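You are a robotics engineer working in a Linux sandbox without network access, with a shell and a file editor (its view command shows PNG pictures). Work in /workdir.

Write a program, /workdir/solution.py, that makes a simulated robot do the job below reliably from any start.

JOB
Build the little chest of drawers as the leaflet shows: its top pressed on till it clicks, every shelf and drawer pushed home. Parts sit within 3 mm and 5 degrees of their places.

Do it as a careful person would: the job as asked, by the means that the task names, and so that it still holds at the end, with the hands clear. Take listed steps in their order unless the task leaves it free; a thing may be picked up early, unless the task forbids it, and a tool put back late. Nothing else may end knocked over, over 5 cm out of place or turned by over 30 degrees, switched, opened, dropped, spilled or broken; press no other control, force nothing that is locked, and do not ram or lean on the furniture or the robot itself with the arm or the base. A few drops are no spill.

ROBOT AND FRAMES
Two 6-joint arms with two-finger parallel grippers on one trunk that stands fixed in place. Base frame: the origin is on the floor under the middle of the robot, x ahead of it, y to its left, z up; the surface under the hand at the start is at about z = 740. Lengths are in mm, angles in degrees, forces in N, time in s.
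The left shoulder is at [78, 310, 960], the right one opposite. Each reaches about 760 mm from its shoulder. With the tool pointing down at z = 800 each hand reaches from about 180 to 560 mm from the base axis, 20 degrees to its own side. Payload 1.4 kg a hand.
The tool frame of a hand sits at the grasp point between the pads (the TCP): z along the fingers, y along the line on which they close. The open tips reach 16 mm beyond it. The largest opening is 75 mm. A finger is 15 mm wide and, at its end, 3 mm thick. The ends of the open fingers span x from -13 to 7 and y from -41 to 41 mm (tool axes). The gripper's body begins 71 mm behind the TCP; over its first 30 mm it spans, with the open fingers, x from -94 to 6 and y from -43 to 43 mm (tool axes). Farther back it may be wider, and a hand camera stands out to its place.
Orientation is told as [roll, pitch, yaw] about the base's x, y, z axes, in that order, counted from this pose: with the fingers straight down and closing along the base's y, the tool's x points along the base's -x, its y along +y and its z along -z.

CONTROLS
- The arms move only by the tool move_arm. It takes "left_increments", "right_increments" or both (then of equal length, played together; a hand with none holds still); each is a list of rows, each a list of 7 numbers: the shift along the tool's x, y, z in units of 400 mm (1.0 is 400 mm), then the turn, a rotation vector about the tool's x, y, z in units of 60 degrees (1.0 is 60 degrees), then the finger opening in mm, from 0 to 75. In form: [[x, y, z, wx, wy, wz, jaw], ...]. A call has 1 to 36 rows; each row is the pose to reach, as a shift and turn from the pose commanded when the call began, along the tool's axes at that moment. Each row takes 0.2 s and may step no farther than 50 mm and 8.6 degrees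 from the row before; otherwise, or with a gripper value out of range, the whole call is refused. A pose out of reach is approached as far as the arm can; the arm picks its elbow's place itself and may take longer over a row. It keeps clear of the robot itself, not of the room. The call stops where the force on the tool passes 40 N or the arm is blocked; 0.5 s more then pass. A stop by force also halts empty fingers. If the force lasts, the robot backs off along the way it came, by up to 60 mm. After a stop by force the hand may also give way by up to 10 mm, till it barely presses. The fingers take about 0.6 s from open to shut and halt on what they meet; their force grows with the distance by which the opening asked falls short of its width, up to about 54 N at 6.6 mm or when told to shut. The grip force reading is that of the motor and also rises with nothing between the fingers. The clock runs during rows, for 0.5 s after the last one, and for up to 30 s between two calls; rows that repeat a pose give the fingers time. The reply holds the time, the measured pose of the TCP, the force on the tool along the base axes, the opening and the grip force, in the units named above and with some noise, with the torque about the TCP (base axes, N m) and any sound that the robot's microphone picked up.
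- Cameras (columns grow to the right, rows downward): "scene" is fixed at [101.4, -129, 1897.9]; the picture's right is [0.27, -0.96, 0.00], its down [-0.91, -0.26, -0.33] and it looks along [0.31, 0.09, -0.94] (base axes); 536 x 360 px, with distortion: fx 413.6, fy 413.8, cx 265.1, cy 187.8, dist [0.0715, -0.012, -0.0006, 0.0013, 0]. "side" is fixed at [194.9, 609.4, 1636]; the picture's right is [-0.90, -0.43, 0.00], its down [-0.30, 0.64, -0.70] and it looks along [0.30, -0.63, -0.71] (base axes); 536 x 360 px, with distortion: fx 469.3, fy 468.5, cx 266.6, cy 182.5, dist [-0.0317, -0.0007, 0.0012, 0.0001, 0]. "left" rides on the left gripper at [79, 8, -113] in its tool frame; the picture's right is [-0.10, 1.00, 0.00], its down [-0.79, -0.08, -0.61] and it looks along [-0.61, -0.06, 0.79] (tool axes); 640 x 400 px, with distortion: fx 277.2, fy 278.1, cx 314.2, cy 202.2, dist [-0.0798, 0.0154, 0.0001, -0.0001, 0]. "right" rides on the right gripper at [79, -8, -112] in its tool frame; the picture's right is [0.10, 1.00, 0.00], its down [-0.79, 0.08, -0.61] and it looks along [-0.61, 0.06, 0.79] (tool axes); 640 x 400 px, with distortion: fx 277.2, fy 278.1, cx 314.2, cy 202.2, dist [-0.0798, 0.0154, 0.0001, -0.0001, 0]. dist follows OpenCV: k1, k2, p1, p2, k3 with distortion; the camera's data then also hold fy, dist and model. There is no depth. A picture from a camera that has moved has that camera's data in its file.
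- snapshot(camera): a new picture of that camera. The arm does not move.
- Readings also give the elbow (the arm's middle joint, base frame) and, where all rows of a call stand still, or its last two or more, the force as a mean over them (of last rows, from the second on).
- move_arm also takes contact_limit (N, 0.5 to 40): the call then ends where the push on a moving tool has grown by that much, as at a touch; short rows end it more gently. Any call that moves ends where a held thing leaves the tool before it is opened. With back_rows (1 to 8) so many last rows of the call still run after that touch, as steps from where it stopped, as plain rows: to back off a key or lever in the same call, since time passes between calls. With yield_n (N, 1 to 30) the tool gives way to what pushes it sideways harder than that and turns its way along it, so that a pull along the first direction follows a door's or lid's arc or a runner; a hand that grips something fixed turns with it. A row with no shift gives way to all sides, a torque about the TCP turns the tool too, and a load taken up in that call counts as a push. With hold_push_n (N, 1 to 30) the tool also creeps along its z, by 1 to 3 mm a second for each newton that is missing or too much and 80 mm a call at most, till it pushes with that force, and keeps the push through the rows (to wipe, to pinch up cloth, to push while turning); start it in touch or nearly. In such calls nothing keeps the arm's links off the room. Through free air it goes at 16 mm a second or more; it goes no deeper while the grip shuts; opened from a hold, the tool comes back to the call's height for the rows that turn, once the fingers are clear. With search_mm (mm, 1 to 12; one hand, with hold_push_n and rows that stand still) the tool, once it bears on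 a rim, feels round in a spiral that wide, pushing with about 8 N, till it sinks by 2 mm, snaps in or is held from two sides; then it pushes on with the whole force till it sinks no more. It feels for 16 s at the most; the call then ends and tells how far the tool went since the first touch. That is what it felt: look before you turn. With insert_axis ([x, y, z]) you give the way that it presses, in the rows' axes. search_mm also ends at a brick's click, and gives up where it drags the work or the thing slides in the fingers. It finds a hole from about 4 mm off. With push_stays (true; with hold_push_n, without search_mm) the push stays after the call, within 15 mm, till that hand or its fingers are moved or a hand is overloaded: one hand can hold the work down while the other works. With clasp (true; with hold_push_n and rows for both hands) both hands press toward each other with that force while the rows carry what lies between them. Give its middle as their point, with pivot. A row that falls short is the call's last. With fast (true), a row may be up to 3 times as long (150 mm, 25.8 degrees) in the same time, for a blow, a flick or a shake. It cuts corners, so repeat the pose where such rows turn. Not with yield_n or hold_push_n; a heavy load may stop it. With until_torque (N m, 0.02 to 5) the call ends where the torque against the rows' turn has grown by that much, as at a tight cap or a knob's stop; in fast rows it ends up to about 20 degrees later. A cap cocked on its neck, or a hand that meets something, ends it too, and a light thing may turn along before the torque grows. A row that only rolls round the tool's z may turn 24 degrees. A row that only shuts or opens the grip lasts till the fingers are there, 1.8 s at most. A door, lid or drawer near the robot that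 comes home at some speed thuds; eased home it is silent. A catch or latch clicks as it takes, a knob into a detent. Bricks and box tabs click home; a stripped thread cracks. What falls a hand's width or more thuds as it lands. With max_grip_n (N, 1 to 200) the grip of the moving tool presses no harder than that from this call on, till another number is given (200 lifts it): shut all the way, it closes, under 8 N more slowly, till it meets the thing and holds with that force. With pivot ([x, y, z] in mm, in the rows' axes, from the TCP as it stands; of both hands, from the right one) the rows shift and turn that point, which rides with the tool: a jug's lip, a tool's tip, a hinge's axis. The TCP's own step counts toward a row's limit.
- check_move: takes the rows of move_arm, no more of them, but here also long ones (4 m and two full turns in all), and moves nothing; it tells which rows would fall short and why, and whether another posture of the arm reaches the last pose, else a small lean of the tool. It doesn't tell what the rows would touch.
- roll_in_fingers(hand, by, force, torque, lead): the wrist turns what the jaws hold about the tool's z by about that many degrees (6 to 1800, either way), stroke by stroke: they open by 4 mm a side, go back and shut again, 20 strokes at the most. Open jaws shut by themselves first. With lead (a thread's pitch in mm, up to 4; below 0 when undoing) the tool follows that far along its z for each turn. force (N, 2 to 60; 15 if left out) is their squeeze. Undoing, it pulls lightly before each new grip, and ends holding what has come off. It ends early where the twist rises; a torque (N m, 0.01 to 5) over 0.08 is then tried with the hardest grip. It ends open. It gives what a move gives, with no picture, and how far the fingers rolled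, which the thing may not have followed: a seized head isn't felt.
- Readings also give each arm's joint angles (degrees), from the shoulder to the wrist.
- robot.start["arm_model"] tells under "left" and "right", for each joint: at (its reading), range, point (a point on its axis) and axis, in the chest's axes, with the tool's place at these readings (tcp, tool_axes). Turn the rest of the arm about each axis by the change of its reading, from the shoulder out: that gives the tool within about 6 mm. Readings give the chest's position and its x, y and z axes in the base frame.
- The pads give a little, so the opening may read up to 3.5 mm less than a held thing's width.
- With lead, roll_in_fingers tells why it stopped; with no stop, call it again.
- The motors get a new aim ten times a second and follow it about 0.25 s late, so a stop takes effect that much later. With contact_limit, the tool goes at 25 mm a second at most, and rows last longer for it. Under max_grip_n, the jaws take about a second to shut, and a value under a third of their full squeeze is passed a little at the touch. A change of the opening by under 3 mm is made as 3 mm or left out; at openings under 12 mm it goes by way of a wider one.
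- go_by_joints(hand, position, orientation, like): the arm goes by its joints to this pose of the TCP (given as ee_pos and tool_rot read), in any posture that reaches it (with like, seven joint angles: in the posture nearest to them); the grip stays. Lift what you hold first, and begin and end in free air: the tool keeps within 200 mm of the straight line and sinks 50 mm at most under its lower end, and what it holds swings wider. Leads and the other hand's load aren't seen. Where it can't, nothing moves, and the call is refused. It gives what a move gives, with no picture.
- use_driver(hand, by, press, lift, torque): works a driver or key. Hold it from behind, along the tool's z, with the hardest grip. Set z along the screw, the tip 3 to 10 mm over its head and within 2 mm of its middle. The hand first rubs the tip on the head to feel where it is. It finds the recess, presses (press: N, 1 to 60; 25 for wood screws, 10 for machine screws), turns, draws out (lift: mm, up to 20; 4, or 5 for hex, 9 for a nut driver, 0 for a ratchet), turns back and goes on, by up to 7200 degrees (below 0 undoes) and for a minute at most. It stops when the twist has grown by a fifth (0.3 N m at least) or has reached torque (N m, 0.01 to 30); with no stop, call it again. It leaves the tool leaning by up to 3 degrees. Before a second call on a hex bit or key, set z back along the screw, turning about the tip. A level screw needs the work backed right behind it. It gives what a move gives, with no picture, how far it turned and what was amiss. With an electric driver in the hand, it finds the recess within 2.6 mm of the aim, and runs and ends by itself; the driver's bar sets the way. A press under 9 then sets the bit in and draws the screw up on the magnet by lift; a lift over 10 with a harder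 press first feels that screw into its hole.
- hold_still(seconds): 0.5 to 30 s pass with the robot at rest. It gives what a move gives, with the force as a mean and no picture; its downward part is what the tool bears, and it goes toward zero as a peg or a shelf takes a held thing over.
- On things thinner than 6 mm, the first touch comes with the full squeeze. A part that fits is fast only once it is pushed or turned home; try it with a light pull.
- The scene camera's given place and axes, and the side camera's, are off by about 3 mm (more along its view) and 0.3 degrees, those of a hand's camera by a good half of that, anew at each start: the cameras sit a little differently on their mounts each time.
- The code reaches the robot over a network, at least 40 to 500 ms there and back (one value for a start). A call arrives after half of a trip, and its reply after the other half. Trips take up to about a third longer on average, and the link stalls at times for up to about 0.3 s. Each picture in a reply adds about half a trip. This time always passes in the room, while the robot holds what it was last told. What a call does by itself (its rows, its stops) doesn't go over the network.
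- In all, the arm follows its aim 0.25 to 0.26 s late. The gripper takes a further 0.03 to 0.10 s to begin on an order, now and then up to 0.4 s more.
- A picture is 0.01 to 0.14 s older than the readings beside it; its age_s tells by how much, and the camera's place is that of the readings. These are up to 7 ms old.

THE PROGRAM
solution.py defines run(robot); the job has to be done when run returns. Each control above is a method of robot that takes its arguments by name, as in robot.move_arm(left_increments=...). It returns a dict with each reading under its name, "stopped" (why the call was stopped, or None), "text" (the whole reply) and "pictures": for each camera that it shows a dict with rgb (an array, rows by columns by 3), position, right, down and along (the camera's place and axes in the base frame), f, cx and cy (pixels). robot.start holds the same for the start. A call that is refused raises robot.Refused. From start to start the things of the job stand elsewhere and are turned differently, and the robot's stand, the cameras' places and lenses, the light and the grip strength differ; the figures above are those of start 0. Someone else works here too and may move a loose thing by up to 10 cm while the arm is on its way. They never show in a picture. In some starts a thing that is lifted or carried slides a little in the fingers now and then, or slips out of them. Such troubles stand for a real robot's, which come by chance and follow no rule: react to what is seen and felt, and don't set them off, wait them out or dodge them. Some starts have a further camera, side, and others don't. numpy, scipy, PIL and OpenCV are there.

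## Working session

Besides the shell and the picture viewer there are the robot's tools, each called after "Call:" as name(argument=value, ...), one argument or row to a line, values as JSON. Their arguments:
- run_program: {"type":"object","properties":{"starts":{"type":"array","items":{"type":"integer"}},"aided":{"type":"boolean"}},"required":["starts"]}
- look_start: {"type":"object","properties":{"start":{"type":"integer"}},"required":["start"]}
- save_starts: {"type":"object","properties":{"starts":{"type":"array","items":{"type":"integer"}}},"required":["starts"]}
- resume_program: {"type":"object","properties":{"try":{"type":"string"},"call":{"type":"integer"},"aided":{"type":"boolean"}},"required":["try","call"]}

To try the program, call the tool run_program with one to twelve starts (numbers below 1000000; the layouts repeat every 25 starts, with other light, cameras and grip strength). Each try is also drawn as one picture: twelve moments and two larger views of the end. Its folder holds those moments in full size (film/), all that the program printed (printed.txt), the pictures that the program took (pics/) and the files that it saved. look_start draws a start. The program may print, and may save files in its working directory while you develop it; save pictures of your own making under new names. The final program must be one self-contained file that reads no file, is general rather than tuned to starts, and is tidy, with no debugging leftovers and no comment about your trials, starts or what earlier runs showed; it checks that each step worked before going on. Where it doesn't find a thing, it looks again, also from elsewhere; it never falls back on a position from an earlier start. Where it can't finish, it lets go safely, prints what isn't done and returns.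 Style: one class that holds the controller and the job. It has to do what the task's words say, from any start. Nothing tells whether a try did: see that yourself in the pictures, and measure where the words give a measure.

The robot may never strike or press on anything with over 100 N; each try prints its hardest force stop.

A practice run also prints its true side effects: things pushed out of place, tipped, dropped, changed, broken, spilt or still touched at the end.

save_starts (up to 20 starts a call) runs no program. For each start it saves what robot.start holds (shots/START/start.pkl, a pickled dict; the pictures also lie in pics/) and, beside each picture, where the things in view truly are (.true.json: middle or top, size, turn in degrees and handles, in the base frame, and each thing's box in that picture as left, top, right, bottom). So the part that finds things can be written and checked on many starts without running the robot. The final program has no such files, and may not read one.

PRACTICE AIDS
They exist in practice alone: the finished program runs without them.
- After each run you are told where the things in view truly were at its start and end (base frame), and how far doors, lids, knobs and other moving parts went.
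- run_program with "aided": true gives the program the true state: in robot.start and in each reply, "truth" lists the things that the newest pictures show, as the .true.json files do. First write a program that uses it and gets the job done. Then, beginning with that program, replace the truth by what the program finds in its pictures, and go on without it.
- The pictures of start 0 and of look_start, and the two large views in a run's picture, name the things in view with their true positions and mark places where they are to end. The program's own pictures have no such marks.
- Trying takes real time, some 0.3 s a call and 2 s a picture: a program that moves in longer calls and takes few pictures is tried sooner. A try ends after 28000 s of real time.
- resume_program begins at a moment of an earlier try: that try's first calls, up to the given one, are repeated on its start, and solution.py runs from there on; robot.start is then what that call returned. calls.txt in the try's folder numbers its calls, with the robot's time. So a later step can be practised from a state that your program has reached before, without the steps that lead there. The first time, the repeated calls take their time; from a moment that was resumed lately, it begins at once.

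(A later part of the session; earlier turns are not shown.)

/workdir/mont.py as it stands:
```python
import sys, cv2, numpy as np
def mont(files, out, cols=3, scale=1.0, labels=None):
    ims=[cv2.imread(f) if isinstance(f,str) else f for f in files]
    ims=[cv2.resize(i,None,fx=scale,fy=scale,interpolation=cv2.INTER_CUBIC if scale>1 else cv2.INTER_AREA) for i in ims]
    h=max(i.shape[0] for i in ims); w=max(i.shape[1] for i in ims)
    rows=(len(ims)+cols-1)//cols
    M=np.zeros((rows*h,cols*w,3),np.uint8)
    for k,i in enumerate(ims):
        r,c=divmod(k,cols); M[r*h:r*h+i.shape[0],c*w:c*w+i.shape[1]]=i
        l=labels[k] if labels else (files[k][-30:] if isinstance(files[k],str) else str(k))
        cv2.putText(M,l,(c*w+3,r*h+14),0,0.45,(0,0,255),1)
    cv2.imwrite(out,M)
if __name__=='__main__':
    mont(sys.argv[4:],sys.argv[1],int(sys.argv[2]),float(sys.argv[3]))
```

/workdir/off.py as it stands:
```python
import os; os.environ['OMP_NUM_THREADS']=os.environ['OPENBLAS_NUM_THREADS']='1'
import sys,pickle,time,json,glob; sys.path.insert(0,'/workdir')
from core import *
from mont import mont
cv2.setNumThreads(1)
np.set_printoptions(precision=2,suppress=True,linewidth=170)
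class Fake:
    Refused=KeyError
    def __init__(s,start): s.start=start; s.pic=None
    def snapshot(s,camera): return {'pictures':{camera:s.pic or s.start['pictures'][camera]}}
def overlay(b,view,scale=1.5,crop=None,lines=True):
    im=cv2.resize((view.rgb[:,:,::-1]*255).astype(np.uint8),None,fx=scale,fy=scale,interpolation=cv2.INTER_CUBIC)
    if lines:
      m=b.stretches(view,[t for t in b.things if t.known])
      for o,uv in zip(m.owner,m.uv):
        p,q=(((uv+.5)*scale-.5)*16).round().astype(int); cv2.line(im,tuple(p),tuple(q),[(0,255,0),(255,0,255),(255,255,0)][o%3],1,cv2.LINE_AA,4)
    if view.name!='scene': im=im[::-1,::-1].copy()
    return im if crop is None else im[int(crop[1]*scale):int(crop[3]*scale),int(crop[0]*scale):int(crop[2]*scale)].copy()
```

```bash
cd /workdir && ls && wc -l s/*.py dev.py off.py && cat build.sh
```

```text
build.sh
core.py
dev.py
fitall.py
fitarm.py
fiterr.py
fitgeo.py
fitk.py
geo.py
mont.py
off.py
pics
reach.py
runs
s
shots
solution.py
src
start0
t_scene.py
t_site.py
tmp
tools_truth.py
view.py
x.py
  257 s/a_geometry.py
  104 s/b_pictures.py
  215 s/c_arms.py
  332 s/d_seeing.py
  101 s/e_paths.py
   77 dev.py
   18 off.py
 1104 total
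#!/bin/bash
# build.sh [dev files...]: core.py = the program; solution.py = core + dev files
cd /workdir; cat s/[a-z]_*.py > core.py; cat core.py "$@" > solution.py
```

```bash
cd /workdir && cat s/a_geometry.py s/b_pictures.py
```

```text
"""Builds the little chest of drawers with two arms, guided by the cameras on the hands.

One Kalman filter holds the pose of every part and the errors of both arms. Each picture updates
it by fitting the edges of the parts' models. Lengths are in mm. A part's frame has x toward the
back of the chest, y to the left and z up. A twist is (shift, rotation vector).
"""
from itertools import product
from types import SimpleNamespace

import cv2
import numpy as np
from scipy.ndimage import gaussian_filter1d
from scipy.spatial import ConvexHull
from scipy.spatial.transform import Rotation

DEG = np.pi / 180
HANDS = ("left", "right")


# ---------------------------------------------------------------- poses

def pose(turn=np.eye(3), place=(0, 0, 0)):
    result = np.eye(4)
    result[:3, :3], result[:3, 3] = turn, place
    return result


def at(x=0, y=0, z=0, yaw=0, pitch=0, roll=0):
    return pose(Rotation.from_euler("xyz", [roll, pitch, yaw], degrees=True).as_matrix(), (x, y, z))


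def tool_at(x, y, z, yaw=0, lean=0, roll=0):
    """Tool pose with the fingers down, then leaning forward by lean."""
    return at(x, y, z, yaw, -lean, roll) @ np.diag([-1., 1, -1, 1])


def inv(frame):
    return pose(frame[:3, :3].T, -frame[:3, :3].T @ frame[:3, 3])


def apply(frame, points):
    return np.asarray(points, float) @ frame[:3, :3].T + frame[:3, 3]


def twisted(twist):
    return pose(cv2.Rodrigues(np.asarray(twist[3:], float))[0], twist[:3])


def rotvec(turn):
    return Rotation.from_matrix(turn).as_rotvec()


def skew(v):
    return np.array([[0, -v[2], v[1]], [v[2], 0, -v[0]], [-v[1], v[0], 0]])


def adjoint(frame):
    turn = frame[:3, :3]
    return np.block([[turn, skew(frame[:3, 3]) @ turn], [np.zeros((3, 3)), turn]])


def unit(v):
    return v / np.maximum(np.linalg.norm(v, axis=-1, keepdims=True), 1e-9)


def wrap(angle):
    return (angle + 180) % 360 - 180


def heading(frame):
    return np.arctan2(frame[1, 0], frame[0, 0]) / DEG


def apart(a, b):
    """Distance in mm and angle in degrees between two poses."""
    return np.linalg.norm(a[:3, 3] - b[:3, 3]), np.linalg.norm(rotvec(a[:3, :3].T @ b[:3, :3])) / DEG


def between(a, b, share):
    turn = rotvec(a[:3, :3].T @ b[:3, :3])
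    return pose(a[:3, :3] @ cv2.Rodrigues(turn * share)[0], a[:3, 3] + share * (b[:3, 3] - a[:3, 3]))


def root(covariance):
    values, vectors = np.linalg.eigh(covariance)
    return vectors * np.sqrt(np.maximum(values, 0))


# ---------------------------------------------------------------- shapes

def box(x0, x1, y0, y1, z0, z1):
    return np.array(list(product((x0, x1), (y0, y1), (z0, z1))), float)


def make_shape(pieces, plain=()):
    """A union of convex pieces. The plain pieces hide things but give no edges to fit."""
    planes, lines = [], []
    for number, corners in enumerate([*pieces, *plain]):
        faces = np.unique(ConvexHull(corners).equations.round(6), axis=0)
        planes.append(faces)
        touch = np.abs(corners @ faces[:, :3].T + faces[:, 3]) < 1e-3
        if number < len(pieces):
            lines += [(corners[i], corners[j]) for i in range(len(corners)) for j in range(i)
                      if (touch[i] & touch[j]).sum() >= 2]
    most = max(map(len, planes))
    corners = np.vstack([*pieces, *plain])
    shape = SimpleNamespace(low=corners.min(0), high=corners.max(0), corners=corners,
                            planes=np.array([np.vstack([f] + [f[:1]] * (most - len(f))) for f in planes]))
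    shape.edges = outer_edges(shape, lines)
    return shape


def outside(shape, points):
    """How far points lie outside a shape (a lower bound); below zero inside it."""
    normals = shape.planes[..., :3].reshape(-1, 3)
    depth = (points @ normals.T).reshape(points.shape[:-1] + shape.planes.shape[:2]) + shape.planes[..., 3]
    return depth.max(-1).min(-1)


def outer_edges(shape, lines):
    """Of the pieces' edges, the stretches that are creases of the whole shape."""
    angles = (np.arange(24) + .37) * np.pi / 12
    found = {}
    for a, b in lines:
        along = unit(b - a)
        along = along * np.sign(along[np.argmax(np.abs(along))])
        foot = a - (a @ along) * along
        across = unit(np.cross(along, np.eye(3)[np.argmin(np.abs(along))]))
        ring = .2 * (np.outer(np.cos(angles), across) + np.outer(np.sin(angles), np.cross(along, across)))
        cuts = np.unique(np.clip(shape.corners @ along, *sorted((a @ along, b @ along))).round(3))
        filled = (outside(shape, foot + ((cuts[1:] + cuts[:-1]) / 2)[:, None, None] * along + ring) < 0).sum(1)
        spans = found.setdefault(tuple(np.r_[along, foot].round(2)), (along, foot, []))[2]
        spans += [(s, e) for s, e, count in zip(cuts, cuts[1:], filled) if count % 12]
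    edges = []
    for along, foot, spans in found.values():
        joined = []
        for start, end in sorted(spans):
            if joined and start < joined[-1][1] + .01:
                joined[-1][1] = max(end, joined[-1][1])
            else:
                joined.append([start, end])
        edges += [(foot + s * along, foot + e * along) for s, e in joined if e - s > 2.4]
    return np.array(edges).reshape(-1, 2, 3)


def first_hit(shape, origin, rays, grow):
    """Where each ray origin + t * ray enters the shape; infinite where it misses."""
    result = np.full(len(rays), np.inf)
    with np.errstate(divide="ignore", invalid="ignore"):
        t0, t1 = (shape.low - grow - origin) / rays, (shape.high + grow - origin) / rays
        near = np.flatnonzero(np.minimum(t0, t1).max(1) < np.maximum(t0, t1).min(1))
        if len(near):
            normals = shape.planes[..., :3]
            slope = (rays[near] @ normals.reshape(-1, 3).T).reshape(len(near), *normals.shape[:2])
            t = -(normals @ origin + shape.planes[..., 3] - grow) / slope
            enter, leave = np.where(slope < 0, t, -np.inf).max(2), np.where(slope >= 0, t, np.inf).min(2)
            result[near] = np.where((enter < leave) & (leave > 0), enter, np.inf).min(1)
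    return result


# ---------------------------------------------------------------- the kit

PITCH = 66.          # from the divider's middle to a side's
PLINTH_HEIGHT = 24.
PANEL_HEIGHT = 131.  # between the shoulders
GROOVES = (39.5, 85.)
GROOVE_WIDTH, GROOVE_DEPTH = 7., 4.
BACK_GROOVE = (57.5, 65.)
BOARD_TOP = 749.
RACK_HEIGHT, RAIL_HEIGHT = 22., 9.


def mortised(half_x, z0, z1):
    ys = [-84, *[y + side * 6.4 for y in (-PITCH, 0, PITCH) for side in (-1, 1)], 84]
    webs = [box(-32.5, 32.5, y0, y1, z0, z1) for y0, y1 in zip(ys[::2], ys[1::2])]
    return [box(-half_x, -32.5, -84, 84, z0, z1), box(32.5, half_x, -84, 84, z0, z1), *webs]


def panel(left, right):
    """An upright, its origin at the lower shoulder; left and right tell which faces have grooves."""
    thin = (-6 + GROOVE_DEPTH * right, 6 - GROOVE_DEPTH * left)
    rear = 58 if left and right else BACK_GROOVE[0]
    zs = [0, *[z + w for z in GROOVES for w in (0, GROOVE_WIDTH)], PANEL_HEIGHT]
    pieces = [box(-58, rear, *(thin if i % 2 else (-6, 6)), zs[i], zs[i + 1]) for i in range(5)]
    if left != right:
        pieces += [box(*BACK_GROOVE, *thin, 0, PANEL_HEIGHT), box(BACK_GROOVE[1], 70, -6, 6, 0, PANEL_HEIGHT)]
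    top = PANEL_HEIGHT + 12
    return pieces + [np.vstack([box(-32, 32, -6, 6, -17, 0), box(-30, 30, -4, 4, -20, -20)[::2]]),
                     np.vstack([box(-32, 32, -6, 6, PANEL_HEIGHT, top - 7), box(-29, 29, -3, 3, top, top)[::2]])]


def peg(x0, x1, radius, z):
    return np.array([(x, radius * np.cos(a), z + radius * np.sin(a))
                     for x in (x0, x1) for a in np.arange(8) * np.pi / 4])


SHAPES = {
    "board": make_shape([box(-170, 170, -440, 440, -9, 0), box(12.5, 160, 268.5, 436.5, 0, RACK_HEIGHT),
                         *[box(x - 5, x + 5, 105, 436.5, 0, RAIL_HEIGHT) for x in (-125, -55)]]),
    "plinth": make_shape([*mortised(74, 3, PLINTH_HEIGHT), box(-74, 74, -84, 84, 0, 3)]),
    "top": make_shape([*mortised(70, 0, 12), box(-7, 7, -47, 47, 31, 44),
                       *[box(-7, 7, y - 5, y + 5, 12, 31) for y in (-36, 36)]]),
    "left side": make_shape(panel(False, True)),
    "divider": make_shape(panel(True, True)),
    "right side": make_shape(panel(True, False)),
    "back": make_shape([box(-3, 3, -63.5, 63.5, 0, 130)]),
    "shelf": make_shape([box(-58, 58, -30, 30, 0, 6)]),
    "drawer": make_shape([box(-57, 57, -26, 26, 0, 4), box(-57, 57, -26, -22.5, 4, 38), box(-57, 57, 22.5, 26, 4, 38),
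                          box(-57, -50.5, -22.5, 22.5, 4, 38), box(53.5, 57, -22.5, 22.5, 4, 38)],
                         [peg(-65, -57, 4, 19), peg(-73, -65, 8, 19)]),
}
DRAWER_BOX = make_shape([], [box(-57, 57, -26, 26, 0, 38)])
RACK_SLOTS = {"right side": at(85, 290, RACK_HEIGHT), "divider": at(85, 334, RACK_HEIGHT),
              "left side": at(85, 378, RACK_HEIGHT), "back": at(85, 417, 6, -90)}
HANDLE_SPOTS = {"plinth": box(-4, 4, -33, 33, PLINTH_HEIGHT, PLINTH_HEIGHT), "top": box(-3, 3, -33, 33, 44, 44)}
FACE_HEIGHT = {"board": 0, "plinth": PLINTH_HEIGHT, "top": 12, "shelf": 6, "drawer": 38}

# Places over the board (x, y, z, yaw, lean, roll) from which each hand looks at it.
TOURS = {
    "left": [(-150, 280, 250, -5, 10, 0), (-130, 390, 200, -45, 30, 0), (-80, 270, 250, -80, 15, 12),
             (-130, 240, 140, -40, 45, 15), (-160, 170, 160, 30, 20, -12), (-30, 170, 230, -20, 35, -10),
             (-120, 150, 150, -65, 25, -10)],
    "right": [(-140, -100, 250, 10, 10, 0), (-130, -300, 190, 45, 25, 0), (-40, -280, 200, -45, 5, 10),
              (-30, -220, 170, 0, 12, -10), (-140, 0, 160, -45, 12, 0), (-110, 60, 170, 15, 35, 12),
              (-20, -30, 230, 70, 30, -12)],
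}

# The hand in its tool frame; a finger's y counts from its pad.
FINGER = make_shape([], [np.array([[8, 0, 15], [-8, 0, 16], [-52, 0, -46], [-92, 0, -68], [12, 0, -75], [8, 3.5, 15],
                                   [-8, 3.5, 16], [7, 14.5, -29], [7, 24, -52], [7, 25, -70], [-60, 25, -70.]])])
PALM = make_shape([], [box(-94, 10, -46, 46, -125, -66), box(-80, -8, -36, 36, -215, -125),
                       box(-10, 92, -20, 20, -130, -100)])
HAND_BODY = make_shape([], [box(-94, 10, -46, 46, -125, -66), box(-80, -8, -36, 36, -215, -125)])


def finger_frames(gap):
    return [at(y=gap / 2), at(y=-gap / 2) @ np.diag([1., -1, 1, 1])]


def skin(shape, spacing):
    """Points spread over the edges and faces of a shape's pieces."""
    a, b = np.triu_indices(len(shape.corners), 1)
    share = np.linspace(0, 1, 25)[:, None, None]
    points = (shape.corners[a] * share + shape.corners[b] * (1 - share)).reshape(-1, 3)
    points = np.vstack([shape.corners, points[np.abs(outside(shape, points)) < .01]])
    _, first = np.unique((points / spacing).round(), axis=0, return_index=True)
    return np.unique(np.vstack([shape.corners, points[first]]), axis=0)


FINGER_SKIN, PALM_SKIN = skin(FINGER, 9), skin(PALM, 22)
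SKINS = {kind: skin(shape, 25) for kind, shape in SHAPES.items()}


def hand_points(gap):
    return np.vstack([apply(frame, FINGER_SKIN) for frame in finger_frames(gap)] + [PALM_SKIN])


# ---------------------------------------------------------------- pictures

def camera_pose(picture):
    u, _, vt = np.linalg.svd(np.c_[picture["right"], picture["down"], picture["along"]])
    return pose(u @ vt, picture["position"])


def make_view(name, picture):
    rgb = np.asarray(picture["rgb"], np.float32) / 255
    grey = rgb.mean(2)
    return SimpleNamespace(
        name=name, rgb=rgb, size=np.array(rgb.shape[1::-1]), given=camera_pose(picture),
        channels=np.dstack([grey, .7 * (rgb[..., 0] - rgb[..., 2]), 1.5 * (rgb[..., 1] - grey)]),
        focal=np.array([picture["f"], picture.get("fy", picture["f"])]),
        centre=np.array([picture["cx"], picture["cy"]]), dist=np.array(picture.get("dist", np.zeros(5)), float))


def pixels(view, points):
    """Pixel positions of points in the camera's frame."""
    flat = points[..., :2] / np.maximum(points[..., 2:], 1)
    x, y = flat[..., :1], flat[..., 1:]
    r2 = np.minimum(x * x + y * y, 3)
    k1, k2, p1, p2, k3 = view.dist
    skewed = np.concatenate([2 * p1 * x * y + p2 * (r2 + 2 * x * x), p1 * (r2 + 2 * y * y) + 2 * p2 * x * y], -1)
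    return (flat * (1 + r2 * (k1 + r2 * (k2 + r2 * k3))) + skewed) * view.focal + view.centre


def in_picture(view, points):
    uv = pixels(view, points)
    ahead = (points[..., 2] > 20) & (np.linalg.norm(points[..., :2], axis=-1) < 1.7 * points[..., 2])
    return ahead & (uv > 3).all(-1) & (uv < view.size - 4).all(-1)


def sample(image, uv):
    return cv2.remap(image, uv.astype(np.float32), None, cv2.INTER_LINEAR, borderMode=cv2.BORDER_REPLICATE)


def edge_profiles(view, ends, reach):
    """Contrast across stretches of edge, in half pixels up to reach on either side of them."""
    normal = unit(ends[:, 1] - ends[:, 0]) @ [[0, 1], [-1, 0]]
    offsets = np.arange(-2 * reach - 4, 2 * reach + 5) / 2
    spots = ends[:, :1] + np.linspace(0, 1, 5)[:, None] * (ends[:, 1:] - ends[:, :1])
    grid = spots[:, :, None] + offsets[:, None] * normal[:, None, None]
    values = sample(view.channels, grid.reshape(len(ends), -1, 2)).reshape(len(ends), 5, -1, 3).mean(1)
    slope = np.linalg.norm(gaussian_filter1d(values, 1.4, axis=1, order=1), axis=2) * 2
    return (slope / (gaussian_filter1d(values[..., 0], 12, axis=1) + .15))[:, 4:-4]


def nearest_peaks(contrast, reach):
    """Offset and trust of the best edge near the middle of each profile."""
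    inner = contrast[:, 1:-1]
    offsets = np.arange(inner.shape[1]) / 2 - reach + .5
    peaks = np.where((inner > contrast[:, :-2]) & (inner >= contrast[:, 2:]), inner, 0)
    best = (peaks * np.exp(-.5 * (offsets / (.6 * reach)) ** 2)).argmax(1)
    rows = np.arange(len(best))
    before, height, after = (contrast[rows, best + k] for k in range(3))
    fine = np.clip(.25 * (before - after) / np.minimum(before - 2 * height + after, -1e-6), -.5, .5)
    return offsets[best] + fine, peaks[rows, best] ** 2 / (height ** 2 + .05 ** 2)


def best_shift(contrast, effect, spread, blur, random):
    """Cross-entropy search for the shift whose effect lays most stretches on edges."""
    score = contrast / (contrast + .1)
    score = gaussian_filter1d(score, 2 * blur, axis=1) - gaussian_filter1d(score, 8 * blur + 4, axis=1)
    middle, rows = score.shape[1] // 2, np.arange(len(score))
    mean, covariance = np.zeros(effect.shape[1]), np.eye(effect.shape[1]) * spread ** 2
    for count in (1500, 500, 400, 300, 300, 200):
        shifts = mean + random.standard_normal((count, len(mean))) @ root(covariance).T
        shifts[0] = mean
        index = np.clip((2 * shifts @ effect.T + middle + .5).astype(int), 0, 2 * middle)
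        elite = shifts[np.argsort(.1 * (shifts ** 2).sum(1) - score[rows, index].sum(1))[:25]]
        mean, covariance = elite.mean(0), 1.2 * np.atleast_2d(np.cov(elite.T)) + .03 * covariance
    return mean


def colour_match(rgb, colour):
    """From -1 to 1: how well pixels show the named colour."""
    red, green, blue = np.moveaxis(rgb + .015, -1, 0)
    warm, yellow = (red - green) / (red + green), (green - blue) / (green + blue)
    margin = {"blue": -(warm + yellow) / 2 - .07, "yellow": np.minimum(yellow - .24, .3 - warm), "red": warm - .29,
              "brown": np.minimum(warm - .06, np.minimum(.33 - warm, .3 - yellow)),
              "knob": np.minimum(np.minimum((green - .22) / 2, yellow - .02), np.minimum(.12 - warm, .28 - yellow)),
              "wood": np.minimum((green - .42) / 2, np.minimum(.16 - warm, .26 - yellow))}[colour]
    return np.clip(margin / .05, -1, 1)


def face_template(kind, yaw, step):
    """Edge directions and area of a part's upper face, as seen from above."""
    shape, height = SHAPES[kind], FACE_HEIGHT[kind]
    turn = at(yaw=yaw)
    half = (np.abs(apply(turn, shape.corners)).max(0)[:2] / step + 2).astype(int)
    template = np.zeros((*(2 * half + 1), 3), np.float32)
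    for a, b in apply(turn, shape.edges[(np.abs(shape.edges[..., 2] - height) < .1).all(1)]):
        spots = np.linspace(a, b, int(np.linalg.norm(b - a) / step) + 2)[:, :2]
        across = 2 * np.arctan2(b[0] - a[0], a[1] - b[1])
        np.add.at(template, tuple((spots / step + half).round().astype(int).T), (np.cos(across), np.sin(across), 0))
    template /= np.linalg.norm(template, axis=2).sum()
    grid = np.stack(np.meshgrid(*[np.arange(-h, h + 1) * step for h in half], [0], indexing="ij"), -1)[:, :, 0]
    corners = shape.corners[shape.corners[:, 2] == height]
    beyond = (np.abs(apply(inv(turn), grid)) - corners.max(0))[..., :2].max(-1)
    template[..., 2] = (beyond < 0) / (beyond < 0).sum() * .5
    return template, half
```

```bash
cd /workdir && cat s/c_arms.py
```

```text
# ---------------------------------------------------------------- kinematics

JOINTS = [0, 1, 3, 4, 5, 6]  # the readings that belong to real joints
BASE, OFFSET, SAG, LASH, SLACK, MOUNT = (slice(a, b) for a, b in
                                         ((0, 5), (5, 11), (11, 17), (17, 23), (23, 29), (29, 35)))
SLACK_SPREAD = np.array([.12, .08, .08, .1, .1, .1]) * DEG
ERROR_SPREAD = np.r_[7, 7, 4, np.array([1, 1, 1, 1.5, 1.5, 2, 2, 2, 0, .05, .1, .4, .8, 0, .2, .04, .04, .04, .1, .1]) * DEG,
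                     SLACK_SPREAD, 1.8, 1.8, 1.8, np.full(3, .2 * DEG)]
FRICTION = np.array([.3, .6, .55, .5, .45, .35]) * DEG  # first guess of how far each joint trails its command


def forward(arm, joints):
    """Tool pose, and a point and the direction of each joint's axis. Takes stacks of joint angles too."""
    angles = (joints - arm.zero)[..., None, None]
    steps = np.eye(4) + np.sin(angles) * arm.screws + (1 - np.cos(angles)) * (arm.screws @ arm.screws)
    frames = [steps[..., 0, :, :]]
    for i in range(1, 6):
        frames.append(frames[-1] @ steps[..., i, :, :])
    lines = np.stack(frames, -3) @ arm.lines
    return frames[-1] @ arm.rest, lines[..., :3, 0], lines[..., :3, 1]


def inverse(arm, goals, seed, rounds=12):
    """Joint angles for a stack of tool poses, and by how many mm each is missed."""
    joints = np.array(np.broadcast_to(seed, (len(goals), 6)))
    for _ in range(rounds):
        tools, points, axes = forward(arm, joints)
        turn = rotvec(goals[:, :3, :3] @ tools[:, :3, :3].transpose(0, 2, 1))
        error = np.c_[goals[:, :3, 3] - tools[:, :3, 3], 200 * turn]
        miss = np.linalg.norm(error, axis=1)
        if miss.max() < .01:
            break
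        effect = np.concatenate([np.cross(axes, tools[:, None, :3, 3] - points), 200 * axes], -1)
        step = np.linalg.solve(effect @ effect.transpose(0, 2, 1) + 30 * np.eye(6), effect @ error[..., None])[..., 0]
        step *= np.minimum(1, .5 / (np.abs(step).max(1, keepdims=True) + 1e-9))
        joints = np.clip(joints + step, *arm.limits)
    return joints, miss


def gravity_torques(arm, joints):
    """Roughly the torque in N m that the arm's weight puts on each joint."""
    tool, points, axes = forward(arm, joints)
    weights = ((points[2], 8, 2), (points[3], 7, 3), (points[4], 4, 4), (apply(tool, (-44, 0, -110)), 9, 6))
    return sum((np.cross(place - points, (0, 0, -newtons / 1000)) * axes).sum(1) * (np.arange(6) < carriers)
               for place, newtons, carriers in weights)


def base_error(arm):
    shoulder = pose(place=arm.lines[0, :3, 0])
    return shoulder @ twisted(np.r_[arm.errors[BASE], 0]) @ inv(shoulder)


def joint_errors(arm, joints):
    errors = arm.errors
    return errors[OFFSET] + errors[SAG] * gravity_torques(arm, joints) + errors[LASH] * arm.backlash + errors[SLACK]


def read_pose(reply, hand):
    roll, pitch, yaw = reply[hand + "_tool_rot"]
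    return tool_at(*reply[hand + "_ee_pos"], yaw, -pitch, roll)


class ChestBuilder:
    """The controller and the job."""

    def __init__(self, robot):
        self.robot = robot
        self.random = np.random.default_rng(0)
        self.covariance = np.zeros((0, 0))
        self.left, self.right = self.arms = [self.make_arm(hand) for hand in HANDS]
        self.scene = SimpleNamespace(parent=None, local=camera_pose(robot.start["pictures"]["scene"]),
                                     block=self.add_state([3, 3, 5, *[.3 * DEG] * 3]))
        self.things = []
        self.board = self.add_thing("board", "brown")
        self.plinth, self.top = self.add_thing("plinth"), self.add_thing("top")
        self.uprights = [self.add_thing(kind) for kind in ("right side", "divider", "left side")]
        self.back = self.add_thing("back", None)
        self.shelves = [self.add_thing("shelf") for _ in range(4)]
        self.drawers = [self.add_thing("drawer", colour) for colour in ("blue", "yellow", "red") for _ in range(2)]

    # ------------------------------------------------------------ arms

    def make_arm(self, hand):
        start = self.robot.start
        model = start["arm_model"][hand]
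        chest = np.array(start["chest position"]).round()
        points, axes = np.array(model["point"])[JOINTS] + chest, unit(np.array(model["axis"])[JOINTS])
        screws = np.zeros((6, 4, 4))
        screws[:, :3, :3], screws[:, :3, 3] = [skew(axis) for axis in axes], np.cross(points, axes)
        u, _, vt = np.linalg.svd(np.array(model["tool_axes"]).T)
        zero, tool = np.array(model["at"])[JOINTS] * DEG, read_pose(start, hand)
        return SimpleNamespace(
            hand=hand, side=1 if hand == "left" else -1, zero=zero, screws=screws,
            lines=np.stack([np.c_[points, np.ones(6)], np.c_[axes, np.zeros(6)]], -1),
            rest=pose(u @ vt, model["tcp"] + chest), limits=np.array(model["range"])[JOINTS].T * DEG,
            mount=inv(tool) @ camera_pose(start["pictures"][hand]), joints=zero.copy(), command=zero.copy(),
            commanded=tool, in_step=False, lag=np.array([-FRICTION, FRICTION]), backlash=np.zeros(6),
            errors=np.zeros(len(ERROR_SPREAD)), block=self.add_state(ERROR_SPREAD),
            jaw=75., gap=start[hand + "_finger_gap"], force=np.zeros(3), load=None)

    def tool(self, arm, joints=None):
        """The true pose of the tool, as well as it is known."""
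        joints = arm.joints if joints is None else joints
        return base_error(arm) @ forward(arm, joints + joint_errors(arm, joints))[0]

    def solve(self, arm, goals):
        """The joint readings at which the tool truly takes these poses, and the misses."""
        goals = inv(base_error(arm)) @ np.array(goals)
        outward = goals[:, :2, 3] - arm.lines[0, :2, 0]
        seeds = np.tile(np.array([0, 10, 100, 40, 90, 0]) * DEG, (len(goals), 1))
        seeds[:, 0] = -np.arctan2(outward[:, 1], outward[:, 0])
        joints, miss = inverse(arm, goals, seeds, 25)
        return joints - joint_errors(arm, joints[len(joints) // 2]), miss

    def reach_margin(self, arm, goals):
        """Degrees by which each pose stays off the joints' limits and a straight elbow."""
        joints, miss = self.solve(arm, goals)
        margins = np.minimum(joints - arm.limits[0], arm.limits[1] - joints) / DEG
        margins[:, 2] = np.minimum(margins[:, 2], (joints[:, 2] / DEG - 26) / 2)
        return np.where(miss < 1, margins.min(1), -10 - miss)

    def sense(self, arm, reading):
        """Takes in a tool pose as read. The more the arm has moved, the less is known of its slack."""
        joints = inverse(arm, reading[None], arm.joints)[0][0]
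        step = joints - arm.joints
        arm.joints, arm.backlash = joints, np.clip(arm.backlash + step / (.18 * DEG), -1, 1)
        travel = np.abs(step).max() / DEG
        keep = np.exp(-travel / 25 - .15 * np.clip(travel - .1, 0, 1))
        slack = np.arange(arm.block.start, arm.block.stop)[SLACK]
        arm.errors[SLACK] *= keep
        self.covariance[slack] *= keep
        self.covariance[:, slack] *= keep
        self.covariance[slack, slack] += (1 - keep ** 2) * SLACK_SPREAD ** 2

    def take(self, arm, reply):
        self.sense(arm, read_pose(reply, arm.hand))
        arm.gap, arm.force = reply[arm.hand + "_finger_gap"], np.array(reply[arm.hand + "_ft_force"])

    def send(self, arm, commands):
        """Plays joint commands as rows of tool poses. False if the robot stopped short."""
        poses, last = [], arm.commanded
        for goal in forward(arm, np.array(commands))[0]:
            distance, angle = apart(last, goal)
            count = int(max(distance / 46, angle / 7.5)) + 1
            poses += [between(last, goal, k / count) for k in range(1, count + 1)]
            last = goal
        for first in range(0, len(poses), 36):
            steps = [inv(arm.commanded) @ goal for goal in poses[first:first + 36]]
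            rows = [np.r_[s[:3, 3] / 400, rotvec(s[:3, :3]) / DEG / 60, arm.jaw].tolist() for s in steps]
            reply = self.robot.move_arm(**{arm.hand + "_increments": rows})
            arm.commanded = poses[first:first + 36][-1]
            self.take(arm, reply)
            if reply["stopped"]:
                arm.command, arm.commanded, arm.in_step = arm.joints.copy(), forward(arm, arm.joints)[0], False
                return False
        arm.command = np.array(commands[-1])
        return True

    def get_in_step(self, arm):
        """Rows are relative, so after a stop the commanded pose is set anew. Needs free air."""
        goal = forward(arm, arm.joints)[0]
        angles = Rotation.from_matrix(goal[:3, :3] @ np.diag([-1, 1, -1])).as_euler("xyz", degrees=True)
        command = arm.joints.copy()
        try:
            reply = self.robot.go_by_joints(hand=arm.hand, position=goal[:3, 3].tolist(), orientation=angles.tolist(),
                                            like=np.insert(command / DEG, 2, 0).tolist())
        except self.robot.Refused:
            return
        arm.command, arm.commanded, arm.in_step = command, goal, not reply["stopped"]
        self.take(arm, reply)

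    def follow(self, arm, path, learn=True, rest=1):
        """Leads the joints along a path, each command ahead by what friction holds that joint back."""
        lead, last, commands = np.clip(arm.command - arm.joints, *arm.lag), arm.joints, []
        for joints in path:
            lead = np.clip(lead + 8 * (joints - last), *arm.lag)
            commands.append(joints + lead)
            last = joints
        arrived = self.send(arm, commands + commands[-1:] * rest)
        if arrived and learn:
            short = np.clip(last - arm.joints, -DEG, DEG)
            leading = lead == arm.lag
            arm.lag += short * (.5 * leading + .15 * leading[::-1])
            middle, width = arm.lag.mean(0), np.clip((arm.lag[1] - arm.lag[0]) / 2, FRICTION / 2, FRICTION * 2.5)
            arm.lag = np.array([middle - width, middle + width])
        return arrived

    def move(self, arm, *goals, step=35, learn=True):
        """Moves the tool in straight lines through true poses, easing in and out."""
        corners = [self.tool(arm), *goals]
        lengths = [max(distance / step, angle / 6) + 1e-6 for distance, angle in map(apart, corners, corners[1:])]
        poses = []
        for start, end, length in zip(corners, goals, lengths):
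            count = int(1.25 * length) + 1
            shares = np.arange(1, count + 1) / count
            poses += [between(start, end, s - np.sin(2 * np.pi * s) / (8 * np.pi)) for s in shares]
        joints, miss = inverse(arm, inv(base_error(arm)) @ np.array(poses), arm.joints, 25)
        if miss[-1] > 8:
            raise RuntimeError(f"a pose is out of the {arm.hand} arm's reach")
        return self.follow(arm, [q - joint_errors(arm, q) for q in joints], learn)

    def settle(self, arm, goal, within=1.5, point=(0, 0, 0), tries=4, step=35):
        """Moves to a pose and corrects till a point of the tool is within so many mm of its aim."""
        for _ in range(tries):
            if not self.move(arm, goal, step=step):
                return False
            tool = self.tool(arm)
            if np.hypot(np.linalg.norm(apply(tool, point) - apply(goal, point)), apart(tool, goal)[1]) < within:
                break
        return True

    def set_jaw(self, arm, jaw, rows=4):
        arm.jaw = float(jaw)
        self.send(arm, [arm.command] * rows)
```

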